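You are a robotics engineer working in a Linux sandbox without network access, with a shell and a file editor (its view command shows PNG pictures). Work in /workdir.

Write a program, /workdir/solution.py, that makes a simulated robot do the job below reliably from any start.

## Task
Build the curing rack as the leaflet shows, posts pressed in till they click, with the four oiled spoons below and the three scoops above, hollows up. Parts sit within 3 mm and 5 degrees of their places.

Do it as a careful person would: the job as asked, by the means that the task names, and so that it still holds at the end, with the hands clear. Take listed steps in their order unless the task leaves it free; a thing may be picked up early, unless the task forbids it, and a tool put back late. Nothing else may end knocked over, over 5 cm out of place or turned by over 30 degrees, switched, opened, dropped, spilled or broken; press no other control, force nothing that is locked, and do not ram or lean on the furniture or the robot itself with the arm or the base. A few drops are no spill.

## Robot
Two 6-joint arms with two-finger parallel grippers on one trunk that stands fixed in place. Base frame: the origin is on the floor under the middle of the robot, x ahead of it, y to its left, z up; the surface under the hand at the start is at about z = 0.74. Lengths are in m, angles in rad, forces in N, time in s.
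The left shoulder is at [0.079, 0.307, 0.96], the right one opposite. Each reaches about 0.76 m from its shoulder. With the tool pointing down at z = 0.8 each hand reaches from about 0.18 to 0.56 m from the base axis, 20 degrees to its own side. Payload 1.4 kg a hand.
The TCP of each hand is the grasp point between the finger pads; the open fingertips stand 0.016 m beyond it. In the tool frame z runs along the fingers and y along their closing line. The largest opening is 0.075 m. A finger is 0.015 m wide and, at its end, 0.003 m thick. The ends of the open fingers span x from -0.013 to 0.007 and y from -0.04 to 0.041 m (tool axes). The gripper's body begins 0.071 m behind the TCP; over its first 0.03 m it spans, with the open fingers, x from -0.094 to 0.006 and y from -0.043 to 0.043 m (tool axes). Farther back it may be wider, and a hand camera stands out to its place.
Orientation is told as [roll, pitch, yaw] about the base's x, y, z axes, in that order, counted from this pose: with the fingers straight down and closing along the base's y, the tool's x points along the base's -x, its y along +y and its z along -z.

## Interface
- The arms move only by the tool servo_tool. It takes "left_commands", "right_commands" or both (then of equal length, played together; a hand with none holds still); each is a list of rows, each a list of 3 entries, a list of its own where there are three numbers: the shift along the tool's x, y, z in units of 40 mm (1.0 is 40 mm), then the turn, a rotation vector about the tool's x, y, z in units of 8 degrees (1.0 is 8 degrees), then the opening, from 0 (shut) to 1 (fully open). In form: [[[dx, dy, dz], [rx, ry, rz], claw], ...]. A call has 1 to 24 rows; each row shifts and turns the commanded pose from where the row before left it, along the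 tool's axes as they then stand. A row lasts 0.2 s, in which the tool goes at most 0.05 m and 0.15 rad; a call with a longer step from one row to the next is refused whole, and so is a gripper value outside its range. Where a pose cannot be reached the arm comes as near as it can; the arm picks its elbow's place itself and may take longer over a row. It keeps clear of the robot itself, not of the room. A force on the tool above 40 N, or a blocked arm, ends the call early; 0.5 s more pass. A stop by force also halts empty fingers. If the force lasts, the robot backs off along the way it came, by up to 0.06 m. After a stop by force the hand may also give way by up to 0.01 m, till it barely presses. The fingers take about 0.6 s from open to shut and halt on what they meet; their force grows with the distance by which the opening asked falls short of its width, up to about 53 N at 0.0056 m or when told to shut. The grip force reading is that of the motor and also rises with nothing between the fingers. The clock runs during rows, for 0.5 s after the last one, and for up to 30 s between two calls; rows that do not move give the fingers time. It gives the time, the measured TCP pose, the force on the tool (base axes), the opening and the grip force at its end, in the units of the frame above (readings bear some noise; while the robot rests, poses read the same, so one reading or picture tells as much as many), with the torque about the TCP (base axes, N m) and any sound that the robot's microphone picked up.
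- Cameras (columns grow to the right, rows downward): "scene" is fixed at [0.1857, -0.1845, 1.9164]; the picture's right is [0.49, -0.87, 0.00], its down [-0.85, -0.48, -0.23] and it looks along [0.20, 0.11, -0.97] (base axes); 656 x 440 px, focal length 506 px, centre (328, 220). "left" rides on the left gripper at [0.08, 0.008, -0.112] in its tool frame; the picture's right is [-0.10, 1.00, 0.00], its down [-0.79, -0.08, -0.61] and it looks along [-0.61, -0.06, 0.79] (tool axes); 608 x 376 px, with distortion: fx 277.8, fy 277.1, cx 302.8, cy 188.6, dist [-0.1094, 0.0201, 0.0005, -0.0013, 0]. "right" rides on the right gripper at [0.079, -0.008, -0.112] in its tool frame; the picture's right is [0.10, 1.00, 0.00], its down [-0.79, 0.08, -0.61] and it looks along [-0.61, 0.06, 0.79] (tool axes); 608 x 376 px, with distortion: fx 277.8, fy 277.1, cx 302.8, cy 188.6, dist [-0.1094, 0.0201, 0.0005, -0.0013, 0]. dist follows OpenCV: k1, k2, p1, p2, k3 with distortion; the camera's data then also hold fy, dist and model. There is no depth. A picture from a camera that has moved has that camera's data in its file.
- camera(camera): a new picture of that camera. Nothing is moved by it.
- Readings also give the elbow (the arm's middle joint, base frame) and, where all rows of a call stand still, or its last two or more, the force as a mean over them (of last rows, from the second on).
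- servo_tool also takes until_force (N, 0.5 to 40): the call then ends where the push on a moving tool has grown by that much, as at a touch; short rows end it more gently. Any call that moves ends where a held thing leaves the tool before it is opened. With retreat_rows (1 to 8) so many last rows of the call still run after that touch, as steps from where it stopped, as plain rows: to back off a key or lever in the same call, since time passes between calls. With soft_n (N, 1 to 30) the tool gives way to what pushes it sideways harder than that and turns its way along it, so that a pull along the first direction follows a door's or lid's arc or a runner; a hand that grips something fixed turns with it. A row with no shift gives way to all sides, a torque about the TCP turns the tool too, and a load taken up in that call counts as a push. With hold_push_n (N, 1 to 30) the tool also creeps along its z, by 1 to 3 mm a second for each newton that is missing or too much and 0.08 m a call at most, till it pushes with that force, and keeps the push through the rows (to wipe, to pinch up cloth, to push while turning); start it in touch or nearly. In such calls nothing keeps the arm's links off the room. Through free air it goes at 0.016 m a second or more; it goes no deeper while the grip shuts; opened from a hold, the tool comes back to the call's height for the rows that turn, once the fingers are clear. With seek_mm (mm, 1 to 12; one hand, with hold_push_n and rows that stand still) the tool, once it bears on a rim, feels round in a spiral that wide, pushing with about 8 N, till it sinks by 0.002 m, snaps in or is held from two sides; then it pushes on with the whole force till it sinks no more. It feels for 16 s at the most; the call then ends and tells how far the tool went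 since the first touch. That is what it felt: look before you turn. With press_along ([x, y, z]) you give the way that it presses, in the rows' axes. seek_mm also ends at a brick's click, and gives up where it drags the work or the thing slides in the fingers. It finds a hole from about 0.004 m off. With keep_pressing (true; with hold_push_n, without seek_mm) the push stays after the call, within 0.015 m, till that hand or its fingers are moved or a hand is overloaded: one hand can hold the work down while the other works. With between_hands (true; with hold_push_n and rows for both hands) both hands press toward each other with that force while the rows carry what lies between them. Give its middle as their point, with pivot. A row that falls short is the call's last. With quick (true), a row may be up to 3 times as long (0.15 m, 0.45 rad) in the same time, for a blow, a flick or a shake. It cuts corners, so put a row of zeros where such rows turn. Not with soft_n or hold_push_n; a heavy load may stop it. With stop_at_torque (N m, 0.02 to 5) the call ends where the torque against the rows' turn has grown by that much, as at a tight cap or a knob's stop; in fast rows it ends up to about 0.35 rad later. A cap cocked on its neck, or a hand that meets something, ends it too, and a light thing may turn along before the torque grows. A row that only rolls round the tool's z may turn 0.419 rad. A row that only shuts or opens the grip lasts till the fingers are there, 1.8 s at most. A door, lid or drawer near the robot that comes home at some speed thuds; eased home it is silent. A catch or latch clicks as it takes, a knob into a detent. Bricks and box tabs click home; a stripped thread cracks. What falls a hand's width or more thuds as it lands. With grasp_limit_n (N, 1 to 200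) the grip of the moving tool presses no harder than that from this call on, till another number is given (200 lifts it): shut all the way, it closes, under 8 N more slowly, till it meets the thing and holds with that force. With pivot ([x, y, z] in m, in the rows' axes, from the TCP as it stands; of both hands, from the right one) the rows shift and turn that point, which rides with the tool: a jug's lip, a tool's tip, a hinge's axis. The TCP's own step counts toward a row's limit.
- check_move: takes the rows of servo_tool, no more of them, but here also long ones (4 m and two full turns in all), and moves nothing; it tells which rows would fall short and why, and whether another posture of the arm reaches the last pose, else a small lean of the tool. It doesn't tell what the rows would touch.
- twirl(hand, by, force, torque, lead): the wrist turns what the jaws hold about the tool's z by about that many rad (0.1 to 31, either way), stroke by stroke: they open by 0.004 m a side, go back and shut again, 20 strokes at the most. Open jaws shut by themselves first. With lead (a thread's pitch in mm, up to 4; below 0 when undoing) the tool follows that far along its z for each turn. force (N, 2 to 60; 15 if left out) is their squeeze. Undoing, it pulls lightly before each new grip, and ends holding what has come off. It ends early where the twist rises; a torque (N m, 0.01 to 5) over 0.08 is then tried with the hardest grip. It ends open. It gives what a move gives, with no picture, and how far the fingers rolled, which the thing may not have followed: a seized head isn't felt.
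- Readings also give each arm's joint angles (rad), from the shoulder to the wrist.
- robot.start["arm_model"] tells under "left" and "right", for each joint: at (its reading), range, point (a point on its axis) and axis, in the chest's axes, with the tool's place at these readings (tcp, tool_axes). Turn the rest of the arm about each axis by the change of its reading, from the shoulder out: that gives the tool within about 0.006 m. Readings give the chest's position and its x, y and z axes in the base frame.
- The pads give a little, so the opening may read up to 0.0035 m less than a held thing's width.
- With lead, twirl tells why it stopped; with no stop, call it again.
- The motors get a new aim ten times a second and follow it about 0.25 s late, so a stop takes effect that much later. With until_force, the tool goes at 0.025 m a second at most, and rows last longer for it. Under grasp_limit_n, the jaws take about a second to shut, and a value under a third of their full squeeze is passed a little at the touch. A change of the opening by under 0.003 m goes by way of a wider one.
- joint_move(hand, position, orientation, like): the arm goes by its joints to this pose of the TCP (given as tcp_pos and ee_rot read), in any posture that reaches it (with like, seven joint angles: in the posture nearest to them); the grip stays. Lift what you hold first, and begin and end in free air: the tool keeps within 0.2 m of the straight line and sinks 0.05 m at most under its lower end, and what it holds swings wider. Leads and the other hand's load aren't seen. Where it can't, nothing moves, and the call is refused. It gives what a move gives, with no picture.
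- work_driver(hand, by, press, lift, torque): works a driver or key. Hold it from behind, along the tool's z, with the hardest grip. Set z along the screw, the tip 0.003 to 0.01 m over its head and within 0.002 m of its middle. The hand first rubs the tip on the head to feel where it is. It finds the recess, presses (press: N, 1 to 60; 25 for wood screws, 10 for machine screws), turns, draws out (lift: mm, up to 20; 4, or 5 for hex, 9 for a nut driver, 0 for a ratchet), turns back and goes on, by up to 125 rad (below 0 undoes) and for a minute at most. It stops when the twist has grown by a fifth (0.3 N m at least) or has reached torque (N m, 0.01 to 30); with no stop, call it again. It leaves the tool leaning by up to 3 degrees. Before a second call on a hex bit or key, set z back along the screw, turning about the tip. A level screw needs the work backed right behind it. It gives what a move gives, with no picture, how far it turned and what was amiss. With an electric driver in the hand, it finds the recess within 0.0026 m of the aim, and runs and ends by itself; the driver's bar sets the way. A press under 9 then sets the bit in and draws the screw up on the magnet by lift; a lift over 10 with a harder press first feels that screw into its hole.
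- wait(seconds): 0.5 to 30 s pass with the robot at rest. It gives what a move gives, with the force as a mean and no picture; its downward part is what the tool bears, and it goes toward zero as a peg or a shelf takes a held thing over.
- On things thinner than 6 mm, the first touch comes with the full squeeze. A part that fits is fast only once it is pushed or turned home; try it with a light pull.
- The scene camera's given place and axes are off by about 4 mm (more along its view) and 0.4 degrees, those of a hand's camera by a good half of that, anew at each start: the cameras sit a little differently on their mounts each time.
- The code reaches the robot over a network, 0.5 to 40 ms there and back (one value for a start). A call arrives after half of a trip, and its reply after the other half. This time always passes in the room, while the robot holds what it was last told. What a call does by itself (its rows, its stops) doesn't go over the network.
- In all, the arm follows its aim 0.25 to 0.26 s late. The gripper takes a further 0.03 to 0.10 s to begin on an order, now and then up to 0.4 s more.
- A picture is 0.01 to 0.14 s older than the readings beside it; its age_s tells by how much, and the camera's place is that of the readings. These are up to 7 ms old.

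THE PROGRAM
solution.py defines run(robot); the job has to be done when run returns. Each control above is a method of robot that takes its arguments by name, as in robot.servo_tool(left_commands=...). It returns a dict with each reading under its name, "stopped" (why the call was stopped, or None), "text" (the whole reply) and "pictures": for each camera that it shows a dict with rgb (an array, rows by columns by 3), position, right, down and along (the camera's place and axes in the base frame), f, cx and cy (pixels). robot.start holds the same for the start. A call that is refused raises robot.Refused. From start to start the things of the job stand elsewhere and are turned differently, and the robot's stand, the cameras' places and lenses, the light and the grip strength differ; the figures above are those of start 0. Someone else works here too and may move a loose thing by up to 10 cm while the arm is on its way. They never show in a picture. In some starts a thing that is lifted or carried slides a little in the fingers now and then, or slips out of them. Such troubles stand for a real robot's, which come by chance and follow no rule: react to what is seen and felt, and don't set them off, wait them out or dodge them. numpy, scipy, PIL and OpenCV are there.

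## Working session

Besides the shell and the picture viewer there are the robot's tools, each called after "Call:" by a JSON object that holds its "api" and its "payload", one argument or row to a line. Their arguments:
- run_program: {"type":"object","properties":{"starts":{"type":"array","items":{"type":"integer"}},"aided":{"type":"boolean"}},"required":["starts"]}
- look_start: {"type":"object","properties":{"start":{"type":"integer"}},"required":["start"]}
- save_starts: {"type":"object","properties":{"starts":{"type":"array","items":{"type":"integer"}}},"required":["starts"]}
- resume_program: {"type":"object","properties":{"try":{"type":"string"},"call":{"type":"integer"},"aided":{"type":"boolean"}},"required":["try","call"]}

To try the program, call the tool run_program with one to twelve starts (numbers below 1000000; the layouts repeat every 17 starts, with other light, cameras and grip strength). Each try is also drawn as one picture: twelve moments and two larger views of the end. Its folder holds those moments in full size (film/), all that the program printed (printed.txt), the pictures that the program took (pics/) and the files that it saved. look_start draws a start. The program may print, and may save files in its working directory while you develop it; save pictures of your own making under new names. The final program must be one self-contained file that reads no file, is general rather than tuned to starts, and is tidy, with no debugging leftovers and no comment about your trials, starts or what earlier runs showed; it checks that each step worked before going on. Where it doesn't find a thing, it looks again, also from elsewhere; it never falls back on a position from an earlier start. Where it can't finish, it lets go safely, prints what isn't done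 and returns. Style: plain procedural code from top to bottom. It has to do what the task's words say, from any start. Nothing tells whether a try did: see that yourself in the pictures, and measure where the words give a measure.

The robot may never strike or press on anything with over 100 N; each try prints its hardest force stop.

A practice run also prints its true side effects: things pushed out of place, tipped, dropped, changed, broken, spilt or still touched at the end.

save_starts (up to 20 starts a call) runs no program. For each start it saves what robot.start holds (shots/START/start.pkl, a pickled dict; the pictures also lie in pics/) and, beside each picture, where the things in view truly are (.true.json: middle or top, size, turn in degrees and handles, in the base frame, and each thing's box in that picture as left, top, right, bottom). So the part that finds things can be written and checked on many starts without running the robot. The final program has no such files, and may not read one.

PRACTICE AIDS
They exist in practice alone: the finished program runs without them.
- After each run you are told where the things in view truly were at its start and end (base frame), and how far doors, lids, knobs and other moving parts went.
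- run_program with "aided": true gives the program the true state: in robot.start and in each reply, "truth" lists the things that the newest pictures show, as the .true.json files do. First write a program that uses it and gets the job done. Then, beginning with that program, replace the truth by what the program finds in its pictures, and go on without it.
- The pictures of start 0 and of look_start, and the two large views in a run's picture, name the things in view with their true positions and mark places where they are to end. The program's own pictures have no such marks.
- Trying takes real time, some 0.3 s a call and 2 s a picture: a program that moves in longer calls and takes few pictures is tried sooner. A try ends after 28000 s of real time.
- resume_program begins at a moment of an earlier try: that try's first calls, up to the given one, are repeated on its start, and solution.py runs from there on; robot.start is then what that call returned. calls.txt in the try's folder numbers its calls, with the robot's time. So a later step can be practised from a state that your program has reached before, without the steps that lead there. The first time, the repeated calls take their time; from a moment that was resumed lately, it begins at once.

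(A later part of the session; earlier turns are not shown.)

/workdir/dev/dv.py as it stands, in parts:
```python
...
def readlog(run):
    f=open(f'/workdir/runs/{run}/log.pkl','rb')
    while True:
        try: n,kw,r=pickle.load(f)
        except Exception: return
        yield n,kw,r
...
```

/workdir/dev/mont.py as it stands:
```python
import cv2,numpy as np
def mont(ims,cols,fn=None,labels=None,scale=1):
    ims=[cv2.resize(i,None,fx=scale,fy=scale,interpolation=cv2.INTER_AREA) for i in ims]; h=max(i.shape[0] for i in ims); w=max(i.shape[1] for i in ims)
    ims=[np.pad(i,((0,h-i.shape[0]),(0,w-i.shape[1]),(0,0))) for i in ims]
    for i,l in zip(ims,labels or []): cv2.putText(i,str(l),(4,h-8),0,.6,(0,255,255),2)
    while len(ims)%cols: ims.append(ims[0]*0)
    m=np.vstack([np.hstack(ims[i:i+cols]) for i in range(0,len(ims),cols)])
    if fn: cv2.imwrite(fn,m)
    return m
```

```bash
cd /workdir/dev; cat dv.py | head -60; cat > bmove.py <<'EOF'
from dv import *
for run in sys.argv[1:]:
    last=None; out=[]
    for i,(n,kw,r) in enumerate(readlog(run)):
        b=[t for t in r.get('truth',[]) if t['name']=='drip board']
        if b:
            p=np.r_[np.array(b[0]['centre'])*1000,b[0]['yaw'],b[0].get('tilt',0)]
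            if last is not None and abs(p-last).max()>1.5: out.append(f"{li}-{i}:{(p-last).round().astype(int)}")
            last=p; li=i
    print(run,*out)
EOF
python3 bmove.py 028_start153 028_start155 028_start157 028_start159 028_start160 028_start162 028_start164 028_start166
```

```text
import os; os.environ['OMP_NUM_THREADS']='1'; os.environ['OPENBLAS_NUM_THREADS']='1'
import pickle,numpy as np,cv2,time,types,sys
import sol; from sol import *
from mont import mont
np.set_printoptions(precision=2,suppress=True,linewidth=200)
NAMES={'drip board':'board','oiled spoon':'spoon','oiled scoop':'scoop','rack post':'post'}
def true_pose(t):
    k=NAMES.get(t['name'],t['name']); c=np.array(t['centre'])*1000
    return k,shift(c[0],c[1],c[2]-740)@turn(2,t['yaw']*DEG)@shift(0,0,-t['size'][2]*500)
def draw(state,view,things=None,scale=2,fits=()):
    im=cv2.resize(view['rgb'].clip(0,255).astype('u1')[:,:,::-1],None,fx=scale,fy=scale,interpolation=cv2.INTER_CUBIC)
    sc=stage(state,view); cam=view['pose'] if 'pose' in view and things=='fixed' else world_pose(state['tools'][view['hand']]['camera'])
    for i,(t,_) in enumerate(sc):
        e=outline(sc,i,view,cam,200)
        if e is None: continue
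        pl,w=edge_peaks(view,e,3); s=(w*np.exp(-.5*(pl/.8)**2)).max(1)
        for p,k in zip(e['pixels'],s):
            cv2.circle(im,tuple(int(x) for x in np.round(((p+.5)*scale-.5)*8)),6,(255,80,0) if k>.4 else (0,0,255),-1,cv2.LINE_AA,3)
    return im
def old(name):
    L=pickle.load(open(f'/workdir/runs/{name}/log.pkl','rb')); C=[l for l in L if l['tag']=='cal']
    st=dict(C[0]['read']); f={h:[l for l in C if l['cam']==h][0] for h in SIDE}
    st['pictures']={h:f[h]['pic'] for h in SIDE}
    for h in SIDE:
        for k in('_tcp_pos','_ee_rot'): st[h+k]=f[h]['read'][h+k]
    T={}
    for l in L:
        for t in l['truth']: T[(t['name'],tuple(t['centre']))]=t
    return L,C,new_state(types.SimpleNamespace(start=st)),list(T.values())
import json,glob
def readlog(run):
    f=open(f'/workdir/runs/{run}/log.pkl','rb')
    while True:
        try: n,kw,r=pickle.load(f)
        except Exception: return
        yield n,kw,r
def unpack(r):
    for p in r.get('pictures',{}).values():
        if p['rgb'].ndim<3: p['rgb']=cv2.imdecode(p['rgb'],1)
    return r
def truth_of(run):
    T={}
    for f in glob.glob(f"/workdir/shots/{int(run.split('start')[1])%17}/pics/*.true.json"):
        for t in json.load(open(f))['things']: T[(t['name'],tuple(t['centre']))]=t
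    return list(T.values())
def survey_views(run,n=16):
    V=[]
    for name,kw,r in readlog(run):
        unpack(r)
        if name=='start': state=new_state(types.SimpleNamespace(start=r))
        elif name=='camera':
            V.append(new_view(state,kw['camera'],r['pictures'][kw['camera']]))
            if len(V)==n: break
        else: take_readings(state,r)
    return state,V
def centre(t): s=SHAPES[t['kind']]; return apply(world_pose(t),((s['low']+s['high'])/2)[None])[0]
def yaw_of(P): return np.arctan2(P[1,0],P[0,0])/DEG
def tilt_of(P): return np.arccos(np.clip(P[2,2],-1,1))/DEG
def compare(state,T):
    b=[t for t in T if t['name']=='drip board'][0]; B=true_pose(b)[1]; E=state['board']['pose']
028_start153 88-89:[ 1 -1  2  0  1] 90-91:[ 1 -1  2  0  1] 94-95:[ 0 -3 17  0  6] 96-97:[-40 -42 -12  16  -1] 224-225:[  9  -4 -11  -2  -8] 344-345:[-1 -1  2  0  0] 345-346:[1 1 2 0 1] 347-348:[0 0 2 0 0] 348-349:[ 1  1 15 -1  6] 350-351:[ -3  -1 -23   1  -9]
028_start155 91-92:[ 2  0  1 -1  0] 94-95:[0 0 2 0 1] 95-96:[0 0 3 0 1] 97-98:[ 1 -2 16 -1  7] 99-100:[ -6 -12 -22   2  -9] 173-174:[0 0 2 0 0] 175-176:[0 0 2 0 1] 176-177:[ 0 -1  2  0  0] 177-178:[ 1  4 -9  0 -3]
028_start157 98-99:[-4 -3  0  1  0] 100-101:[-7 -7  1  2  0] 102-103:[ 3  1 -1 -1  0] 163-164:[0 0 2 0 1] 166-167:[ 0 -1  2  0  1] 167-168:[ 0  1 17  0  7] 169-170:[-38 -51 -11  19  -4] 230-231:[3 0 1 0 1] 231-232:[3 2 2 0 6] 233-234:[ -9 -22  -1   7  -4] 318-319:[-3 -1  0  1  0] 379-380:[ 0 -2  1  1  5] 381-382:[ 0 -4  0  1  0] 383-384:[ -6 -22   0   8  -1] 457-458:[11 14 -2 -6 -1] 472-473:[ 7  0 -1  3 -1] 477-478:[-3  0  0  1  0] 486-487:[-45 105   0 -14  -5] 487-488:[  8 -20 -13  -1  -5]
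028_start159 92-93:[-2  1  0  1  0] 93-94:[0 0 2 0 1] 94-95:[ 0 -1  2 -1  1] 99-100:[-1 -2 15  0  6] 101-102:[-20 -32 -22   6  -9] 355-356:[-9  4  2  2  1] 357-358:[-5 -1 -2  2 -1]
028_start160 79-80:[0 0 3 0 1] 81-82:[-1 -1  2  0  1] 85-86:[ 0 -1 16  1  6] 87-88:[-17 -42 -23   1  -9] 200-201:[ 0 -1  2  0  0] 202-203:[0 0 2 0 0] 203-204:[0 0 2 0 1] 204-205:[ 0  1 16  0  7] 206-207:[ -8  -8 -24   4 -10]
028_start162 91-92:[0 0 2 0 1] 93-94:[ 0 -1  2  0  0] 94-95:[ 0  0 16  0  7] 96-97:[ -8 -13 -24   2 -10]
028_start164 96-97:[0 0 2 0 1] 97-98:[0 0 2 0 1] 99-100:[-1  0 17  1  7] 101-102:[-27 -50 -10  12   1] 163-164:[ 0  1  2  0 -1] 165-166:[ 1 -1 -2  0  1] 185-186:[ 0  2  8  1 -2] 187-188:[-1  7 26  1 11] 190-191:[  2  -7 -21   0  -9] 191-192:[ 1 -1 -3  0 -1] 192-193:[ 1 -1 -3  0  0] 194-195:[ 3 -1 -6 -1  2] 195-196:[ 0  1  6  1 -2] 196-197:[ 2 -1 -3  0  1] 201-202:[ 1  1  3  0 -1] 203-204:[0 1 3 0 0] 204-205:[ 0 -1 -3  0  0] 206-207:[-1  1  2  0  0] 207-208:[ 0 -1 -2  0  0] 211-212:[ 1 -1 -2  0  0] 213-214:[-18 -14  30  16   9] 214-215:[  6  11 -31  -2  -5] 274-275:[ 3  2 -1  0  0] 275-276:[-3  2 15  0 -1] 277-278:[  4  -3 -15   0   0] 340-341:[-2  2  9  0 -1] 342-343:[ 4 -2 -9  1  1] 496-497:[-5  0 12 -1 -3] 498-499:[ 0 -1 -6 -1  0] 499-500:[ 0 -1 -6  0  5] 545-546:[-1 -2  0  0  1] 569-570:[ 0 -1  0  0 -2] 570-571:[1 1 0 0 2] 571-572:[ 1  2  0 -1  0] 598-599:[0 0 0 0 2] 607-608:[-3 -1  0  1  0] 642-643:[-2 -1  0  1  0] 667-668:[-2 -1  0  1  0] 668-669:[-1 25  0  2  0] 686-687:[-1 -3  0  1  0] 719-720:[ 9  8  0 -1  0] 727-728:[ -1  -1 -12   0  -9]
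028_start166 95-96:[-1  0  2  0  0] 97-98:[0 0 3 0 1] 99-100:[ 0 -1 17  1  7] 101-102:[-27 -52 -12  14  -5] 164-165:[2 2 1 0 6] 208-209:[ -2   6 -13  -1 -10] 303-304:[0 0 3 0 1] 306-307:[-2  1 17  0  7] 308-309:[  6 -23 -24   6 -10]
```

```bash
cd /workdir/runs; grep -l "put True post board" */trace.txt | wc -l; grep "put True post board" */trace.txt | grep -v fast | grep -v "^028" | cut -c1-150 | tail -30; echo; grep "put True post table" */trace.txt | grep -v "^028" | cut -c1-150 | tail
```

```text
85
015_start58/trace.txt:[156 273s]  put True post board [122.  39.   5.] off [3. 0.] 
019_start118/trace.txt:[296 413s]  put True post board [122. -39.   6.] off [2.8 0.8] 

019_start118/trace.txt:[417 598s]  put True post table [329.5  92.4  11.9] off [1.4 0. ] 
019_start118/trace.txt:[451 644s]  put True post table [255.5 -22.4   6. ] off [0.7 1.1] 
019_start118/trace.txt:[480 678s]  put True post table [280.  31.   6.] off [0.9 0.4] 
019_start118/trace.txt:[507 716s]  put True post table [304.5 -22.4   6. ] off [1.6 0.2] 
019_start118/trace.txt:[532 746s]  put True post table [372.4 115.5   6. ] off [0.4 0.7] 
019_start118/trace.txt:[555 772s]  put True post table [347.4 115.5   6. ] off [0.5 0.4] 
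019_start118/trace.txt:[580 809s]  put True post table [ 372.4 -165.5    6. ] off [1.2 0.3] 
019_start118/trace.txt:[603 836s]  put True post table [354.5  32.4   6. ] off [2.9 0.2] 
019_start118/trace.txt:[630 875s]  put True post table [347.4 -34.5   6. ] off [1.2 0.2] 
019_start118/trace.txt:[656 912s]  put True post table [329.5 152.4   6. ] off [0.9 0.1] 
```

```bash
cd /workdir/runs; sed -n '/TEST a/,/TEST c/p' 028_start162/trace.txt | cut -c1-170 | head -75; cat ../src/20_shapes.py | head -70
```

```text
[36 64s] TEST a
[36 64s] PLAN post [-122.   39.    6.] right at [ 359.  -370.4   87.6] tilt 30 pinch [ 0.  0. 76.] w 18.0 cost 1.1 skew 0 roll 0
[38 84s]   travel right [ 358.9 -370.5  134.4] True err [ 0.1 -2.7 -0.9]
[39 84s]   look right tool [-0.5  0.8 -0.1 -0.1 -0.1 -0. ] post [-0.   0.1 -0.1  0.   0.   0. ]
[40 86s]     slide [ 358.8 -370.6  129.3] err [-0.7 -1.2  1.1] [0.2 0.1 0.2] F [-1.2  0.8  3.8]
[41 89s]     slide [ 358.9 -370.5   87.5] err [ 0.6 -0.2 -0.1] [0.3 0.1 0.4] F [ 0.7 -0.4  3.8]
[42 89s]   look right tool [-0.5 -0.8 -0.2  0.1 -0.   0.2] post [ 0.   0.  -0.1  0.1 -0.1 -0. ]
[42 89s]     settle [ 0.5 -1.2  0.5] -> [ 0.5 -1.2  0.5] [ 0.  -0.  -0.7] n 0 e2.45
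[43 90s]     claw 0 -> 10.6
[44 91s]     slide [ 360.  -371.4   90.5] err [ 1.4  0.3 -1.7] [-0.  -0.1 -0. ] F [-1.2 -0.7 -2.8]
[45 93s]     slide [ 360.  -371.4  121.7] err [ 2.1  0.6 -1.7] [-0.1 -0.4 -0.1] F [ 0.5 -1.  -5.2]
[46 93s]   look right tool [ 0.7 -0.8  0.2  0.1  0.1  0.2] post [-0.5 -0.1 -0.1 -0.1  0.3 -0. ]
[46 93s]  pick True
[49 101s]   travel right [413.2 117.8 113.4] True err [ 0.6 -0.1  0.2]
[50 101s]   look right tool [-0.7  1.4 -0.7 -0.  -0.1 -0.1] post [-0.1  0.  -0.   0.   0.1 -0. ] board [ 0.   0.1 -0.  -0.   0.  -0. ]
[59 114s]     settle [ 0.1  0.9 11.1] -> [-0.5 -0.2  0.6] [-0.5  0.3  0. ] n 9 e1.14
[60 114s]   look right tool [ 0.3 -0.5  0.4  0.1  0.1 -0. ] post [0.  0.1 0.  0.1 0.  0. ] board [-0.  0.  0. -0.  0.  0.]
[60 114s]  line_up True
[65 121s]     lower [-0.1 -0.9 12.1] -> [-0.4  0.5  0.2] [-0.9  0.4  0.2] F [-3.9 -5.5  7.9]
[66 121s]   look right tool [-1.2 -0.8 -1.5  0.1 -0.1  0.1] post [-0.   0.  -0.   0.   0.1  0. ] board [ 0.  0.  0.  0.  0. -0.]
[66 121s]    feel 4.2 of 12 [-0.3 -0.9  4.2  0.1 -0.8  0.2]
[66 121s]  engage True
[67 123s]     slide [413.5 117.9  90.4] err [ 0.1  0.6 -0.3] [ 0.1  0.2 -0.2] F [3.  3.4 9. ]
[68 123s]   look right tool [-1.   0.2 -1.6  0.2 -0.1  0. ] post [-0.1  0.1  0.1  0.2  0.4 -0. ] board [-0.  0.  0. -0.  0. -0.]
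[68 123s]    feel 2.8 of 12 [-0.3 -0.   2.8  0.3  0.2  0.1]
[68 123s]  is_rooted True
[69 123s]   look right tool [-1.1  0.  -1.3  0.1 -0.2 -0. ] post [ 0.4 -0.1  0.3  0.   0.1 -0. ] board [ 0.  0.  0.  0. -0. -0.]
[69 123s]    upright [-0.1 -0.   2.8  0.3  0.1  0.1] -> [-0.3  0.   4.8  0.4  0.3  0.1]
[69 123s]  plug True
[70 124s]     claw 20.6 -> 20.6
[71 126s]     slide [413.9 118.4  91.4] err [ 0.1 -0.1 -3.1] [-0.  0.  0.] F [-4.8 -5.7  2. ]
[72 128s]     slide [413.9 118.4 136.3] err [ 1.1  2.2 -9.7] [ 0.   0.2 -0.1] F [ 0.   0.2 -3.8]
[73 128s]   look right tool [ 1.7 -0.   1.5  0.   0.3  0. ] post [-0.3 -0.   0.7  0.1 -1.3  0. ] board [-0.2  0.2  0.  -0.   0.   0. ]
[73 128s]  put True post board [-122.   39.    6.] off [4.  1.3] 
[73 128s] TEST b
[73 128s] PLAN post [-122.  -39.    6.] left at [415.6 119.9  91.1] tilt 1 pinch [ 0.  0. 76.] w 18.0 cost 0.0 skew 0 roll -1
[75 135s]   travel right [ 220. -430.  280.] True err [-3.   1.7 -0.6]
[77 140s]   travel left [416.2 120.8 137.8] True err [-0.1  0.  -0.7]
[78 140s]   look left tool [ 1.2 -0.8 -0.4  0.1  0.2  0.2] post [ 1.  -0.2  0.8 -0.  -0.   0.1]
[79 141s]     slide [415.5 119.7 133.7] err [ 0.5  0.5 -1.3] [-0.2  0.1 -0.2] F [-6.3  3.3  0.9]
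[80 144s]     slide [415.  118.9  92. ] err [ 2.1 -0.1  1.7] [-0.2 -0.1 -0.4] F [-0.4  0.1  2.3]
[81 144s]   look left tool [ 0.   0.6 -0.3 -0.  -0.  -0.1] post [-0.4  0.1  0.1  0.1  0.3  0. ]
[84 148s]     settle [2.5 0.5 1.9] -> [-0.3 -0.5 -1.6] [0.  0.1 0.2] n 3 e1.33
[85 149s]     claw 0 -> 10.7
[86 149s]   look left tool [ 0.3 -0.1  0.4 -0.1  0.1  0. ] post [ 0.2  1.   0.2  0.2 -0.2  0. ] board [ 0. -0.  0.  0. -0.  0.]
[87 151s]     slide [413.6 118.4  90. ] err [ 0.2 -0.5 -0.1] [0.2 0.1 0.3] F [ 1.9 -1.5 -0.4]
[87 151s]    upright [  0.4  -0.3   4.6  -0.2  -1.2 -29.9] -> [  1.6   0.1   4.3   0.1  -0.9 -30.2]
[88 152s]     slide [413.8 117.9  92.9] err [ 0.2  0.3 -2.5] [-0.  -0.1  0.1] F [ 5.4 -1.8 -2.6]
[89 153s]     slide [413.9 118.1  93.4] err [ 1.4 -0.4 -0.2] [-0.1 -0.5 -0. ] F [ 7.8 -2.8 -4.6]
[90 155s]     slide [414.5 117.9  96.3] err [ 0.7 -0.4 -1.8] [-0.1 -0.2  0. ] F [ 0.4 -0.4 -6.7]
[91 156s]     slide [414.5 117.8  97.5] err [ 0.7 -0.9 -0.7] [-0.1 -0.4  0. ] F [-0.2  0.3 -7.1]
[92 157s]     slide [414.5 117.6  99.8] err [1.  0.3 0.2] [-0.2 -0.3 -0.2] F [ 1.1 -0.4 -6.8]
[93 159s]     slide [414.6 118.1 103. ] err [ 0.7 -0.2  0.2] [-0.1 -0.4  0. ] F [ 1.1 -0.9 -6.4]
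[93 159s]  unplug None
[94 160s]     slide [415.4 117.9 106.2] err [ 0.8 -0.4  1. ] [ 0.   0.1 -0. ] F [-0.9  0.3 -6.2]
[95 162s]     slide [415.4 117.9 137.4] err [ 1.  -1.9 -0.2] [ 0.3 -0.1 -0.1] F [ 1.4 -0.9 -6.8]
[96 162s]   look left tool [-0.5 -0.9  0.9  0.1 -0.   0.1] post [ 0.1  0.9 -0.1  0.6 -0.1  0. ]
[96 162s]  pick True
[98 167s]   travel left [380.   0. 190.] True err [-2.5  0.4  0.6]
[99 167s]   look left tool [-1.5  0.2  0.5 -0.1 -0.3 -0.2]
[102 175s]   travel left [380.  70. 190.] True err [-0.8  0.   0.4]
[103 175s]   look left tool [-1.  -1.4 -0.2  0.3 -0.1  0.1]
[105 181s]   travel left [290.  70. 190.] True err [ 1.3 -0.6 -1.2]
[106 181s]   look left tool [-0.2  0.  -0.3  0.1 -0.   0.1]
[106 181s] IDENTIFY 3 [] -> []
[108 186s]   travel left [325.  104.1 112. ] True err [-0.6 -0.  -0.4]
[109 186s]   look left tool [-0.1  1.3 -0.2 -0.1 -0.1 -0.2] post [ 0.3  1.7  0.   0.9 -0.2  0.1] board [ 0.1 -0.1  0.   0.   0.  -0. ]
[114 193s]     settle [2.  0.3 9.8] -> [ 0.6 -0.1 -0.4] [ 0.1  0.3 -0.2] n 5 e1.70
[115 193s]   look left tool [ 0.2 -0.  -0.   0.   0.   0. ] post [ 0.1  0.1 -0.1 -0.1 -0.   0. ] board [-0. -0.  0.  0. -0. -0.]
[115 193s]  line_up True
[118 197s]     lower [ 0.5 -0.2 11.6] -> [-1.1  0.5  5.9] [ 0.3  0.7 -0.3] F [-0.4  0.6 13.2]
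[119 197s]   look left tool [-0.1  0.7 -1.3 -0.1 -0.1 -0. ] post [-0.   0.1 -0.2 -0.   0.   0. ] board [ 0. -0.  0.  0. -0. -0.]
[119 197s]    feel 9.5 of 12 [ 0.5 -1.3  9.5 -0.9 -0.2 -0.3]
[119 197s]  engage True
[120 199s]     slide [324.2 104.5  89.2] err [-1.9  1.3  5.6] [0.1 0.5 0.3] F [ 2.5 -0.8 23.3]
# ---------------------------------------------------------------- shapes

TABLE, OAK, BEECH, DOWEL, PALE, HOLLOW, DARK, HOLE, BLACK, PAPER, STEEL, UNSEEN = range(12)


def block(low, high):
    return np.stack(grid(*zip(low, high)), -1).astype(float)


def oval(x, y, z, a, b, count=20):
    angle = np.arange(count) * 2 * np.pi / count
    return np.stack([x + a * np.cos(angle), y + b * np.sin(angle), np.full(count, z)], -1)


def lathe(profile):
    return np.vstack([oval(0, 0, z, r, r, 16) for z, r in profile])


def solid(material, parts, holes=(), lining=HOLE, smooth=False, boxes=None, seams=()):
    """A shape made of convex parts; holes are (x, y, z, a, b) ovals on its level faces."""
    planes, starts, edges = [], [], []
    for corners in parts:
        hull = ConvexHull(corners)
        starts.append(sum(map(len, planes)))
        planes.append(np.unique(hull.equations.round(5), axis=0))
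        face, k = np.nonzero(hull.neighbors > np.arange(len(hull.neighbors))[:, None])
        a = corners[hull.simplices[face, (k + 1) % 3]]
        b = corners[hull.simplices[face, (k + 2) % 3]]
        n, m = hull.equations[face, :3], hull.equations[hull.neighbors[face, k], :3]
        seam = np.isin(a[:, 0], seams) & (a[:, 0] == b[:, 0])
        bend = (n * m).sum(1)
        edges.append(np.c_[a, b, n, m, bend < 0.8][(bend < 0.99999) & ~seam])
    middle = np.vstack(parts)[:, 2].mean()
    for hole in holes:
        rim = oval(*hole, 32)
        normal = np.tile([0, 0, np.sign(hole[2] - middle)], (len(rim), 1))
        edges.append(np.c_[rim, np.roll(rim, 1, 0), normal, normal, np.ones(len(rim))])
    edges = np.vstack(edges)
    along = edges[:, 3:6] - edges[:, :3]
    count = np.ceil(length(along) / 2).astype(int)
    index = np.repeat(np.arange(len(edges)), count)
    share = np.concatenate([(np.arange(n) + 0.5) / n for n in count])
    corners = np.vstack(parts)
    boxes = np.array(boxes or [(p.min(0), p.max(0)) for p in parts], float)
    planes, starts = np.vstack(planes).astype(np.float32), np.array(starts)
    scatter = np.random.default_rng(0).uniform(corners.min(0), corners.max(0), (800, 3))
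    inside = np.maximum.reduceat(scatter @ planes[:, :3].T + planes[:, 3], starts, 1).min(1) < -0.4
    return dict(material=material, lining=lining, smooth=smooth, holes=holes, corners=corners,
                planes=planes, starts=starts, low=corners.min(0), high=corners.max(0),
                parts=parts, boxes=boxes, inside=scatter[inside][:100],
                points=edges[index, :3] + share[:, None] * along[index],
                tangents=unit(along)[index], spans=(length(along) / count)[index],
                normals=edges[index, 6:12].reshape(-1, 2, 3), sharp=edges[index, 12] > 0)


def board_shape():
    rim = np.vstack([oval(x, y, z, 8, 8, 16) for x in (-134, 134) for y in (-67, 67) for z in (0, 18)])
    return solid(OAK, [rim], [(u, v, 18, 5.4, 5.4) for u, v in POST_SPOTS])


def comb_shape(notches, top, bottom):
    feet = [-137.5] + [u + s * bottom for u in notches for s in (-1, 1)] + [137.5]
    crowns = [-137.5] + [u + s * top for u in notches for s in (-1, 1)] + [137.5]
    teeth = [np.array([(x, y, z) for z, ends in ((14, feet), (22, crowns))
                       for x in ends[i:i + 2] for y in (-11, 11)], float)
             for i in range(0, len(feet), 2)]
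    holes = [(u, 0, z, 6.7, 6.7) for u in (-122, 122) for z in (0, 22)]
    return solid(BEECH, [block((-137.5, -11, 0), (137.5, 11, 14))] + teeth, holes,
                 boxes=[((-137.5, -11, 0), (137.5, 11, 22))])
```

```bash
cd /workdir; grep -n "def listen" -A16 src/30_estimate.py; grep -n "tumbled" src/*.py; ls runs/028_start153/*.pkl; cat dev/tplan.py | head -40; grep -n "PLAN" runs/028_start15[3579]/trace.txt runs/028_start16*/trace.txt | grep -v NONE | cut -c1-190
```

```text
152:def listen(state, reply):
153-    """A click tells that the post in the hand has gone home; a pop, that one has come loose."""
154-    heard = str(reply.get("heard"))
155-    for post in filter(in_hand, things_of(state, "post")):
156-        post["fast"] |= "snap" in heard or "click" in heard
157-    state["popped"] |= "pop" in heard
158-
159-
160-def take_readings(state, reply):
161-    state["reply"] = reply
162-    for hand, tool in state["tools"].items():
163-        angles, _ = joint_angles(tool["base"], read_pose(reply, hand))
164-        set_posture(state, hand, angles, 1000 * reply[hand + "_gripper_width"])
165-
166-
167-def new_state(robot):
168-    start = robot.start
src/30_estimate.py:24:                 failures=0, fast=False, seen=False, doubtful=False, tumbled=kind == "post" and parent is None)
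src/50_find.py:208:def ways_to_lie(kind, tumbled):
src/50_find.py:215:        rolls = (0, 90, -90, 180) if tumbled else (0,)
src/50_find.py:216:        spread = SEARCH_SIGMA + tumbled * np.array([0, 0, 4, 3 * DEG, 3 * DEG, 0])
src/50_find.py:220:        rolls = (0, 45, -45, 90, -90, 180) if tumbled else (0, 45, -45)
src/50_find.py:230:        poses = [shift(z=z) @ pose for z in (0, BOARD_TOP) for pose in [level] + lying] if tumbled else [level]
src/50_find.py:240:def search(state, views, outlines, tumbled=False):
src/50_find.py:243:    on_the_rack = [(kind, level) for kind in outlines for level in RACK_LEVELS.get(kind, []) if tumbled]
src/50_find.py:245:        materials, attitude, yaws, tries = ways_to_lie(kind, tumbled)
src/50_find.py:382:def find_parts(state, views, tumbled=False):
src/50_find.py:385:        search(state, views, outlines, tumbled)
src/50_find.py:387:    search(state, views, ["spacer"], tumbled)
src/50_find.py:388:    if tumbled:
src/50_find.py:389:        search(state, views, ["post"], tumbled)
src/55_plan.py:307:    if kind == "post" and not thing["tumbled"]:
src/80_handle.py:67:            return poses + [pose @ shift(z=POST_LENGTH) @ turn(0, np.pi) for pose in poses if thing["tumbled"]]
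runs/028_start153/ck331.pkl
runs/028_start153/ck36.pkl
runs/028_start153/ck380.pkl
runs/028_start153/ck427.pkl
runs/028_start153/ck465.pkl
runs/028_start153/ck472.pkl
runs/028_start153/ck478.pkl
runs/028_start153/ck484.pkl
runs/028_start153/ck490.pkl
runs/028_start153/ck496.pkl
runs/028_start153/ck502.pkl
runs/028_start153/ck509.pkl
runs/028_start153/ck515.pkl
runs/028_start153/ck521.pkl
runs/028_start153/ck527.pkl
runs/028_start153/ck533.pkl
runs/028_start153/ck539.pkl
runs/028_start153/ck545.pkl
runs/028_start153/ck551.pkl
runs/028_start153/ck558.pkl
runs/028_start153/ck564.pkl
runs/028_start153/ck75.pkl
runs/028_start153/log.pkl
from dv import *
def desc(tool):
    z=tool[:3,2]; return f"t{np.arccos(-z[2])/DEG:.0f}"
for run in sys.argv[1:]:
    state,_=pickle.load(open(f'st_{run}.pkl','rb')); B=state['board']; out=[]; t0=time.process_time()
    for h in SIDE: set_posture(state,h,readings_for(state['tools'][h],PARK[h])[0],75)
    done=[]
    for goals in job_steps(B):
        for i,g in enumerate(goals):
            k=g['kind']; line=''
            for leg in range(4):
                things=[t for t in things_of(state,k) if not any(t is d for d in done)]
                if not things: line+='none'; break
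                p=plan_fetch(state,things,goals[i:])
                if p is None: line+='FAIL'+str([centre(t)[:2].round() for t in things]); break
                th=p['thing']; grip=inverse(p['spin'])@p['grip']
                line+=f"{p['hand'][0]}{p['cost']:.0f}{'s' if p['skewed'] else ''}"
                if p['direct']:
                    set_pose(state,th,goal_pose(g),B,np.ones(6)*.01); done.append(th); break
                c,_,_,spot=plan_stopover(state,th,g,[(p['hand'],grip[None],np.zeros(1))])
                if spot is None: line+='NOSPOT'; break
                set_pose(state,th,goal_pose(spot),spot['parent'],np.ones(6)*.01); line+='>'
            out.append(line if i else '| '+line)
    print(run[-2:],f'{time.process_time()-t0:.0f}s',B['pose'][:2,3].round(),' '.join(out),flush=True)
runs/028_start153/trace.txt:3:[36 63s] PLAN post [-122.   39.    6.] right at [ 328.4 -469.1   87.1] tilt 40 pinch [ 0.  0. 76.] w 18.0 cost 1.9 skew 0 roll -0
runs/028_start153/trace.txt:37:[75 131s] PLAN post [-122.  -39.    6.] left at [533.4  48.   90.5] tilt 30 pinch [ 0.  0. 76.] w 18.0 cost 1.1 skew 0 roll -0
runs/028_start153/trace.txt:224:[331 539s] PLAN post [-122.   39.    6.] right at [391.7  -5.5  92.1] tilt 19 pinch [ 0.  0. 76.] w 18.0 cost 1.0 skew 0 roll -1
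runs/028_start153/trace.txt:275:[380 613s] PLAN post [-122.  -39.    6.] right at [ 482.7 -480.6   88. ] tilt 10 pinch [ 0.  0. 76.] w 18.0 cost 0.1 skew 0 roll -0
runs/028_start153/trace.txt:310:[427 676s] PLAN post [122.  39.   6.] right at [ 433.5 -478.1   88.3] tilt 10 pinch [ 0.  0. 76.] w 18.0 cost 0.1 skew 0 roll -0
runs/028_start155/trace.txt:3:[36 64s] PLAN post [-122.   39.    6.] right at [ 384.5 -346.5   86.6] tilt 50 pinch [ 0.  0. 76.] w 18.0 cost 2.9 skew 0 roll -0
runs/028_start155/trace.txt:41:[79 137s] PLAN post [-122.  -39.    6.] left at [471.9 208.3  90.4] tilt 1 pinch [ 0.  0. 76.] w 18.0 cost 0.0 skew 0 roll -0
runs/028_start155/trace.txt:129:[157 253s] PLAN post [-122.   39.    6.] left at [386.7 196.5  90.5] tilt 11 pinch [ 0.  0. 76.] w 18.0 cost 0.1 skew 0 roll 0
runs/028_start155/trace.txt:176:[201 310s] PLAN post [-122.  -39.    6.] right at [ 486.3 -345.9   87.1] tilt 40 pinch [ 0.  0. 76.] w 18.0 cost 7.0 skew 0 roll -0
runs/028_start155/trace.txt:215:[269 403s] PLAN post [122.  39.   6.] right at [ 439.1 -346.9   88. ] tilt 10 pinch [ 0.  0. 76.] w 18.0 cost 0.1 skew 0 roll -0
runs/028_start155/trace.txt:261:[329 494s] PLAN post [122. -39.   6.] right at [ 425.9 -308.7   17.6] tilt 5 pinch [ 0.  0. 62.] w 17.0 cost 27.9 skew 1 roll -5
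runs/028_start155/trace.txt:288:[351 523s] PLAN post [122. -39.   6.] right at [241.1 -61.9  16.3] tilt 5 pinch [ 0.  0. 76.] w 17.1 cost 20.8 skew 1 roll 0
runs/028_start155/trace.txt:315:[374 551s] PLAN post [122. -39.   6.] right at [278.8 -36.9  16. ] tilt 2 pinch [ 0.  0. 45.] w 18.1 cost 20.2 skew 3 roll -1
runs/028_start155/trace.txt:341:[405 596s] PLAN post [122. -39.   6.] left at [297.2  78.9  17.4] tilt 25 pinch [ 0.  0. 76.] w 18.0 cost 17.0 skew 0 roll 0
runs/028_start157/trace.txt:3:[36 61s] PLAN post [-122.   39.    6.] right at [ 490.3 -531.1   87.2] tilt 40 pinch [ 0.  0. 76.] w 18.0 cost 1.9 skew 0 roll -0
runs/028_start157/trace.txt:65:[145 213s] PLAN post [-122.  -39.    6.] left at [506.1  75.7  91.4] tilt 20 pinch [ 0.  0. 76.] w 18.0 cost 0.5 skew 0 roll -1
runs/028_start157/trace.txt:404:[555 954s] PLAN post [-122.   39.    6.] left at [477.4  75.   24.5] tilt 36 pinch [ 0.  0. 45.] w 18.0 cost 28.6 skew 0 roll 1
runs/028_start157/trace.txt:453:[614 1053s] PLAN post [-122.  -39.    6.] right at [ 535.6 -505.4   87.8] tilt 20 pinch [ 0.  0. 76.] w 18.0 cost 1.0 skew 0 roll -0
runs/028_start157/trace.txt:499:[678 1139s] PLAN post [122.  39.   6.] right at [ 447.2 -560.3   88.1] tilt 15 pinch [ 0.  0. 76.] w 18.0 cost 0.2 skew 0 roll 2
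runs/028_start157/trace.txt:544:[722 1210s] PLAN post [122. -39.   6.] left at [548.3  33.1  17.1] tilt 20 pinch [ 0.  0. 62.] w 17.0 cost 23.5 skew 0 roll -0
runs/028_start157/trace.txt:572:[749 1251s] PLAN post [122. -39.   6.] left at [454.5 168.   16.8] tilt 25 pinch [ 0.  0. 76.] w 18.0 cost 19.8 skew 0 roll -0
runs/028_start159/trace.txt:3:[36 63s] PLAN post [-122.   39.    6.] right at [ 446.1 -408.5   86.6] tilt 50 pinch [ 0.  0. 76.] w 18.0 cost 2.9 skew 0 roll -0
runs/028_start159/trace.txt:42:[79 134s] PLAN post [-122.  -39.    6.] left at [530.5 152.1  90.3] tilt 20 pinch [ 0.  0. 76.] w 18.0 cost 0.5 skew 0 roll -0
runs/028_start159/trace.txt:323:[500 643s] PLAN post [-122.   39.    6.] left at [393.3 112.   90.8] tilt 10 pinch [ 0.  0. 76.] w 18.0 cost 0.1 skew 0 roll 0
runs/028_start159/trace.txt:378:[574 767s] PLAN post [-122.   39.    6.] right at [ 403.9 -394.    87.5] tilt 40 pinch [ 0.  0. 76.] w 18.0 cost 6.6 skew 0 roll -0
runs/028_start159/trace.txt:450:[673 919s] PLAN post [-122.  -39.    6.] right at [435.4  72.8  36.1] tilt 12 pinch [ 0.  0. 88.] w 18.0 cost 18.2 skew 0 roll 7
runs/028_start159/trace.txt:476:[696 953s] PLAN post [-122.  -39.    6.] right at [ 368.1 -427.1   17.2] tilt 25 pinch [ 0.  0. 76.] w 18.0 cost 17.0 skew 0 roll -2
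runs/028_start159/trace.txt:528:[769 1044s] PLAN post [122.  39.   6.] right at [ 276.1 -380.9   17.4] tilt 25 pinch [ 0.  0. 62.] w 18.0 cost 17.5 skew 0 roll -0
runs/028_start159/trace.txt:554:[796 1082s] PLAN post [122.  39.   6.] right at [ 280.8 -379.8   17. ] tilt 25 pinch [ 0.  0. 62.] w 18.0 cost 17.4 skew 0 roll -0
runs/028_start159/trace.txt:589:[830 1128s] PLAN post [122. -39.   6.] right at [ 504.3 -429.2   87.7] tilt 10 pinch [ 0.  0. 76.] w 18.0 cost 0.1 skew 0 roll -0
runs/028_start160/trace.txt:3:[36 63s] PLAN post [-122.   39.    6.] left at [ 254.3 -208.2   88. ] tilt 30 pinch [ 0.  0. 76.] w 18.0 cost 1.1 skew 0 roll 0
runs/028_start160/trace.txt:37:[66 120s] PLAN post [-122.  -39.    6.] left at [533.8 332.1  90.9] tilt 10 pinch [ 0.  0. 76.] w 18.0 cost 0.4 skew 0 roll 1
runs/028_start160/trace.txt:157:[186 306s] PLAN post [-122.   39.    6.] left at [430.9 281.9  90.8] tilt 10 pinch [ 0.  0. 76.] w 18.0 cost 0.1 skew 0 roll -1
runs/028_start160/trace.txt:210:[235 380s] PLAN post [-122.  -39.    6.] left at [ 306.3 -205.6   88.1] tilt 30 pinch [ 0.  0. 76.] w 18.0 cost 2.3 skew 0 roll -0
runs/028_start160/trace.txt:243:[264 420s] PLAN post [122.  39.   6.] right at [538.  -78.8  17.4] tilt 24 pinch [ 0.  0. 62.] w 17.6 cost 23.6 skew 3 roll 1
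runs/028_start160/trace.txt:270:[291 458s] PLAN post [122.  39.   6.] left at [317.   56.5  16.4] tilt 6 pinch [ 0.  0. 76.] w 16.9 cost 21.0 skew 0 roll -1
runs/028_start160/trace.txt:297:[316 496s] PLAN post [122.  39.   6.] left at [296.3 200.2  17. ] tilt 25 pinch [ 0.  0. 76.] w 18.0 cost 17.0 skew 0 roll -0
runs/028_start160/trace.txt:344:[370 564s] PLAN post [122. -39.   6.] right at [ 406.  -195.7   88.2] tilt 18 pinch [ 0.  0. 76.] w 18.0 cost 1.0 skew 0 roll -3
runs/028_start162/trace.txt:3:[36 64s] PLAN post [-122.   39.    6.] right at [ 359.  -370.4   87.6] tilt 30 pinch [ 0.  0. 76.] w 18.0 cost 1.1 skew 0 roll 0
runs/028_start162/trace.txt:37:[73 128s] PLAN post [-122.  -39.    6.] left at [415.6 119.9  91.1] tilt 1 pinch [ 0.  0. 76.] w 18.0 cost 0.0 skew 0 roll -1
runs/028_start162/trace.txt:146:[190 301s] PLAN post [-122.   39.    6.] left at [329.4 101.5  90.5] tilt 9 pinch [ 0.  0. 76.] w 18.0 cost 0.1 skew 0 roll 0
runs/028_start162/trace.txt:195:[248 378s] PLAN post [-122.  -39.    6.] right at [ 532.5 -178.6   16.8] tilt 21 pinch [ 0.  0. 62.] w 17.4 cost 21.2 skew 2 roll -1
runs/028_start162/trace.txt:206:[270 414s] PLAN post [-122.  -39.    6.] right at [ 528.4 -188.1   16.1] tilt 1 pinch [ 0.  0. 76.] w 18.5 cost 21.1 skew 6 roll -1
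runs/028_start162/trace.txt:210:[273 418s] PLAN post [-122.  -39.    6.] right at [ 542.6 -192.    16.5] tilt 3 pinch [ 0.  0. 76.] w 17.1 cost 19.9 skew 2 roll -2
runs/028_start162/trace.txt:236:[297 452s] PLAN post [-122.  -39.    6.] right at [ 260.4 -366.1   17.1] tilt 25 pinch [ 0.  0. 76.] w 18.0 cost 19.9 skew 0 roll -0
runs/028_start162/trace.txt:272:[333 504s] PLAN post [122.  39.   6.] right at [ 409.6 -377.1   88. ] tilt 10 pinch [ 0.  0. 76.] w 18.0 cost 0.1 skew 0 roll -0
runs/028_start162/trace.txt:305:[364 545s] PLAN post [122. -39.   6.] right at [ 459.8 -383.4   88. ] tilt 10 pinch [ 0.  0. 76.] w 18.0 cost 0.1 skew 0 roll -0
runs/028_start164/trace.txt:3:[36 62s] PLAN post [-122.   39.    6.] right at [ 583.9 -348.2   86.2] tilt 50 pinch [ 0.  0. 76.] w 18.0 cost 2.9 skew 0 roll -0
runs/028_start164/trace.txt:42:[77 129s] PLAN post [-122.  -39.    6.] left at [506.9 181.3  91.3] tilt 10 pinch [ 0.  0. 76.] w 18.0 cost 0.1 skew 0 roll -1
runs/028_start164/trace.txt:378:[490 883s] PLAN post [-122.   39.    6.] left at [350.1 157.1  16.8] tilt 25 pinch [ 0.  0. 76.] w 18.0 cost 16.9 skew 0 roll -1
runs/028_start164/trace.txt:388:[500 912s] PLAN post [-122.   39.    6.] right at [ 434.  -349.5   16.4] tilt 2 pinch [ 0.  0. 45.] w 19.1 cost 20.5 skew 6 roll 2
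runs/028_start164/trace.txt:415:[525 948s] PLAN post [-122.   39.    6.] right at [ 329.6 -315.9   16.9] tilt 25 pinch [ 0.  0. 76.] w 18.0 cost 17.2 skew 0 roll 0
runs/028_start164/trace.txt:515:[708 1190s] PLAN post [-122.   39.    6.] right at [ 303.3 -307.8   17.4] tilt 25 pinch [ 0.  0. 76.] w 18.0 cost 16.9 skew 0 roll -0
runs/028_start164/trace.txt:551:[766 1264s] PLAN post [-122.  -39.    6.] right at [ 542.  -368.1   87.7] tilt 20 pinch [ 0.  0. 76.] w 18.0 cost 0.9 skew 0 roll -0
runs/028_start164/trace.txt:584:[795 1304s] PLAN post [122.  39.   6.] left at [346.7 177.7  16.4] tilt 2 pinch [ 0.  0. 62.] w 20.3 cost 24.6 skew 12 roll -1
runs/028_start164/trace.txt:611:[820 1340s] PLAN post [122.  39.   6.] right at [289.2 -39.4  16.5] tilt 25 pinch [ 0.  0. 76.] w 18.0 cost 17.0 skew 0 roll -0
runs/028_start164/trace.txt:669:[890 1441s] PLAN post [122. -39.   6.] right at [ 453.1 -413.    88. ] tilt 10 pinch [ 0.  0. 76.] w 18.0 cost 0.1 skew 0 roll -0
runs/028_start166/trace.txt:3:[36 63s] PLAN post [-122.   39.    6.] right at [ 380.8 -396.7   86.3] tilt 50 pinch [ 0.  0. 76.] w 18.0 cost 2.9 skew 0 roll -0
runs/028_start166/trace.txt:39:[80 137s] PLAN post [-122.  -39.    6.] left at [488.9 166.5  91.8] tilt 10 pinch [ 0.  0. 76.] w 18.0 cost 0.1 skew 0 roll -1
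runs/028_start166/trace.txt:197:[288 470s] PLAN post [-122.   39.    6.] left at [355.6  91.3  91.8] tilt 10 pinch [ 0.  0. 76.] w 18.0 cost 0.1 skew 0 roll -1
runs/028_start166/trace.txt:251:[345 556s] PLAN post [-122.  -39.    6.] right at [ 241.4 -420.3   87.9] tilt 10 pinch [ 0.  0. 76.] w 18.0 cost 0.1 skew 0 roll -0
runs/028_start166/trace.txt:285:[380 606s] PLAN post [122.  39.   6.] right at [ 613.3 -522.9   16.7] tilt 36 pinch [ 0.  0. 45.] w 21.8 cost 21.7 skew 14 roll 0
runs/028_start166/trace.txt:311:[408 648s] PLAN post [122.  39.   6.] right at [269.8 -65.1  16.3] tilt 25 pinch [ 0.  0. 76.] w 17.7 cost 15.5 skew 2 roll 1
runs/028_start166/trace.txt:357:[472 730s] PLAN post [122. -39.   6.] right at [ 293.5 -414.2   88.3] tilt 10 pinch [ 0.  0. 76.] w 18.0 cost 0.1 skew 0 roll -0
```

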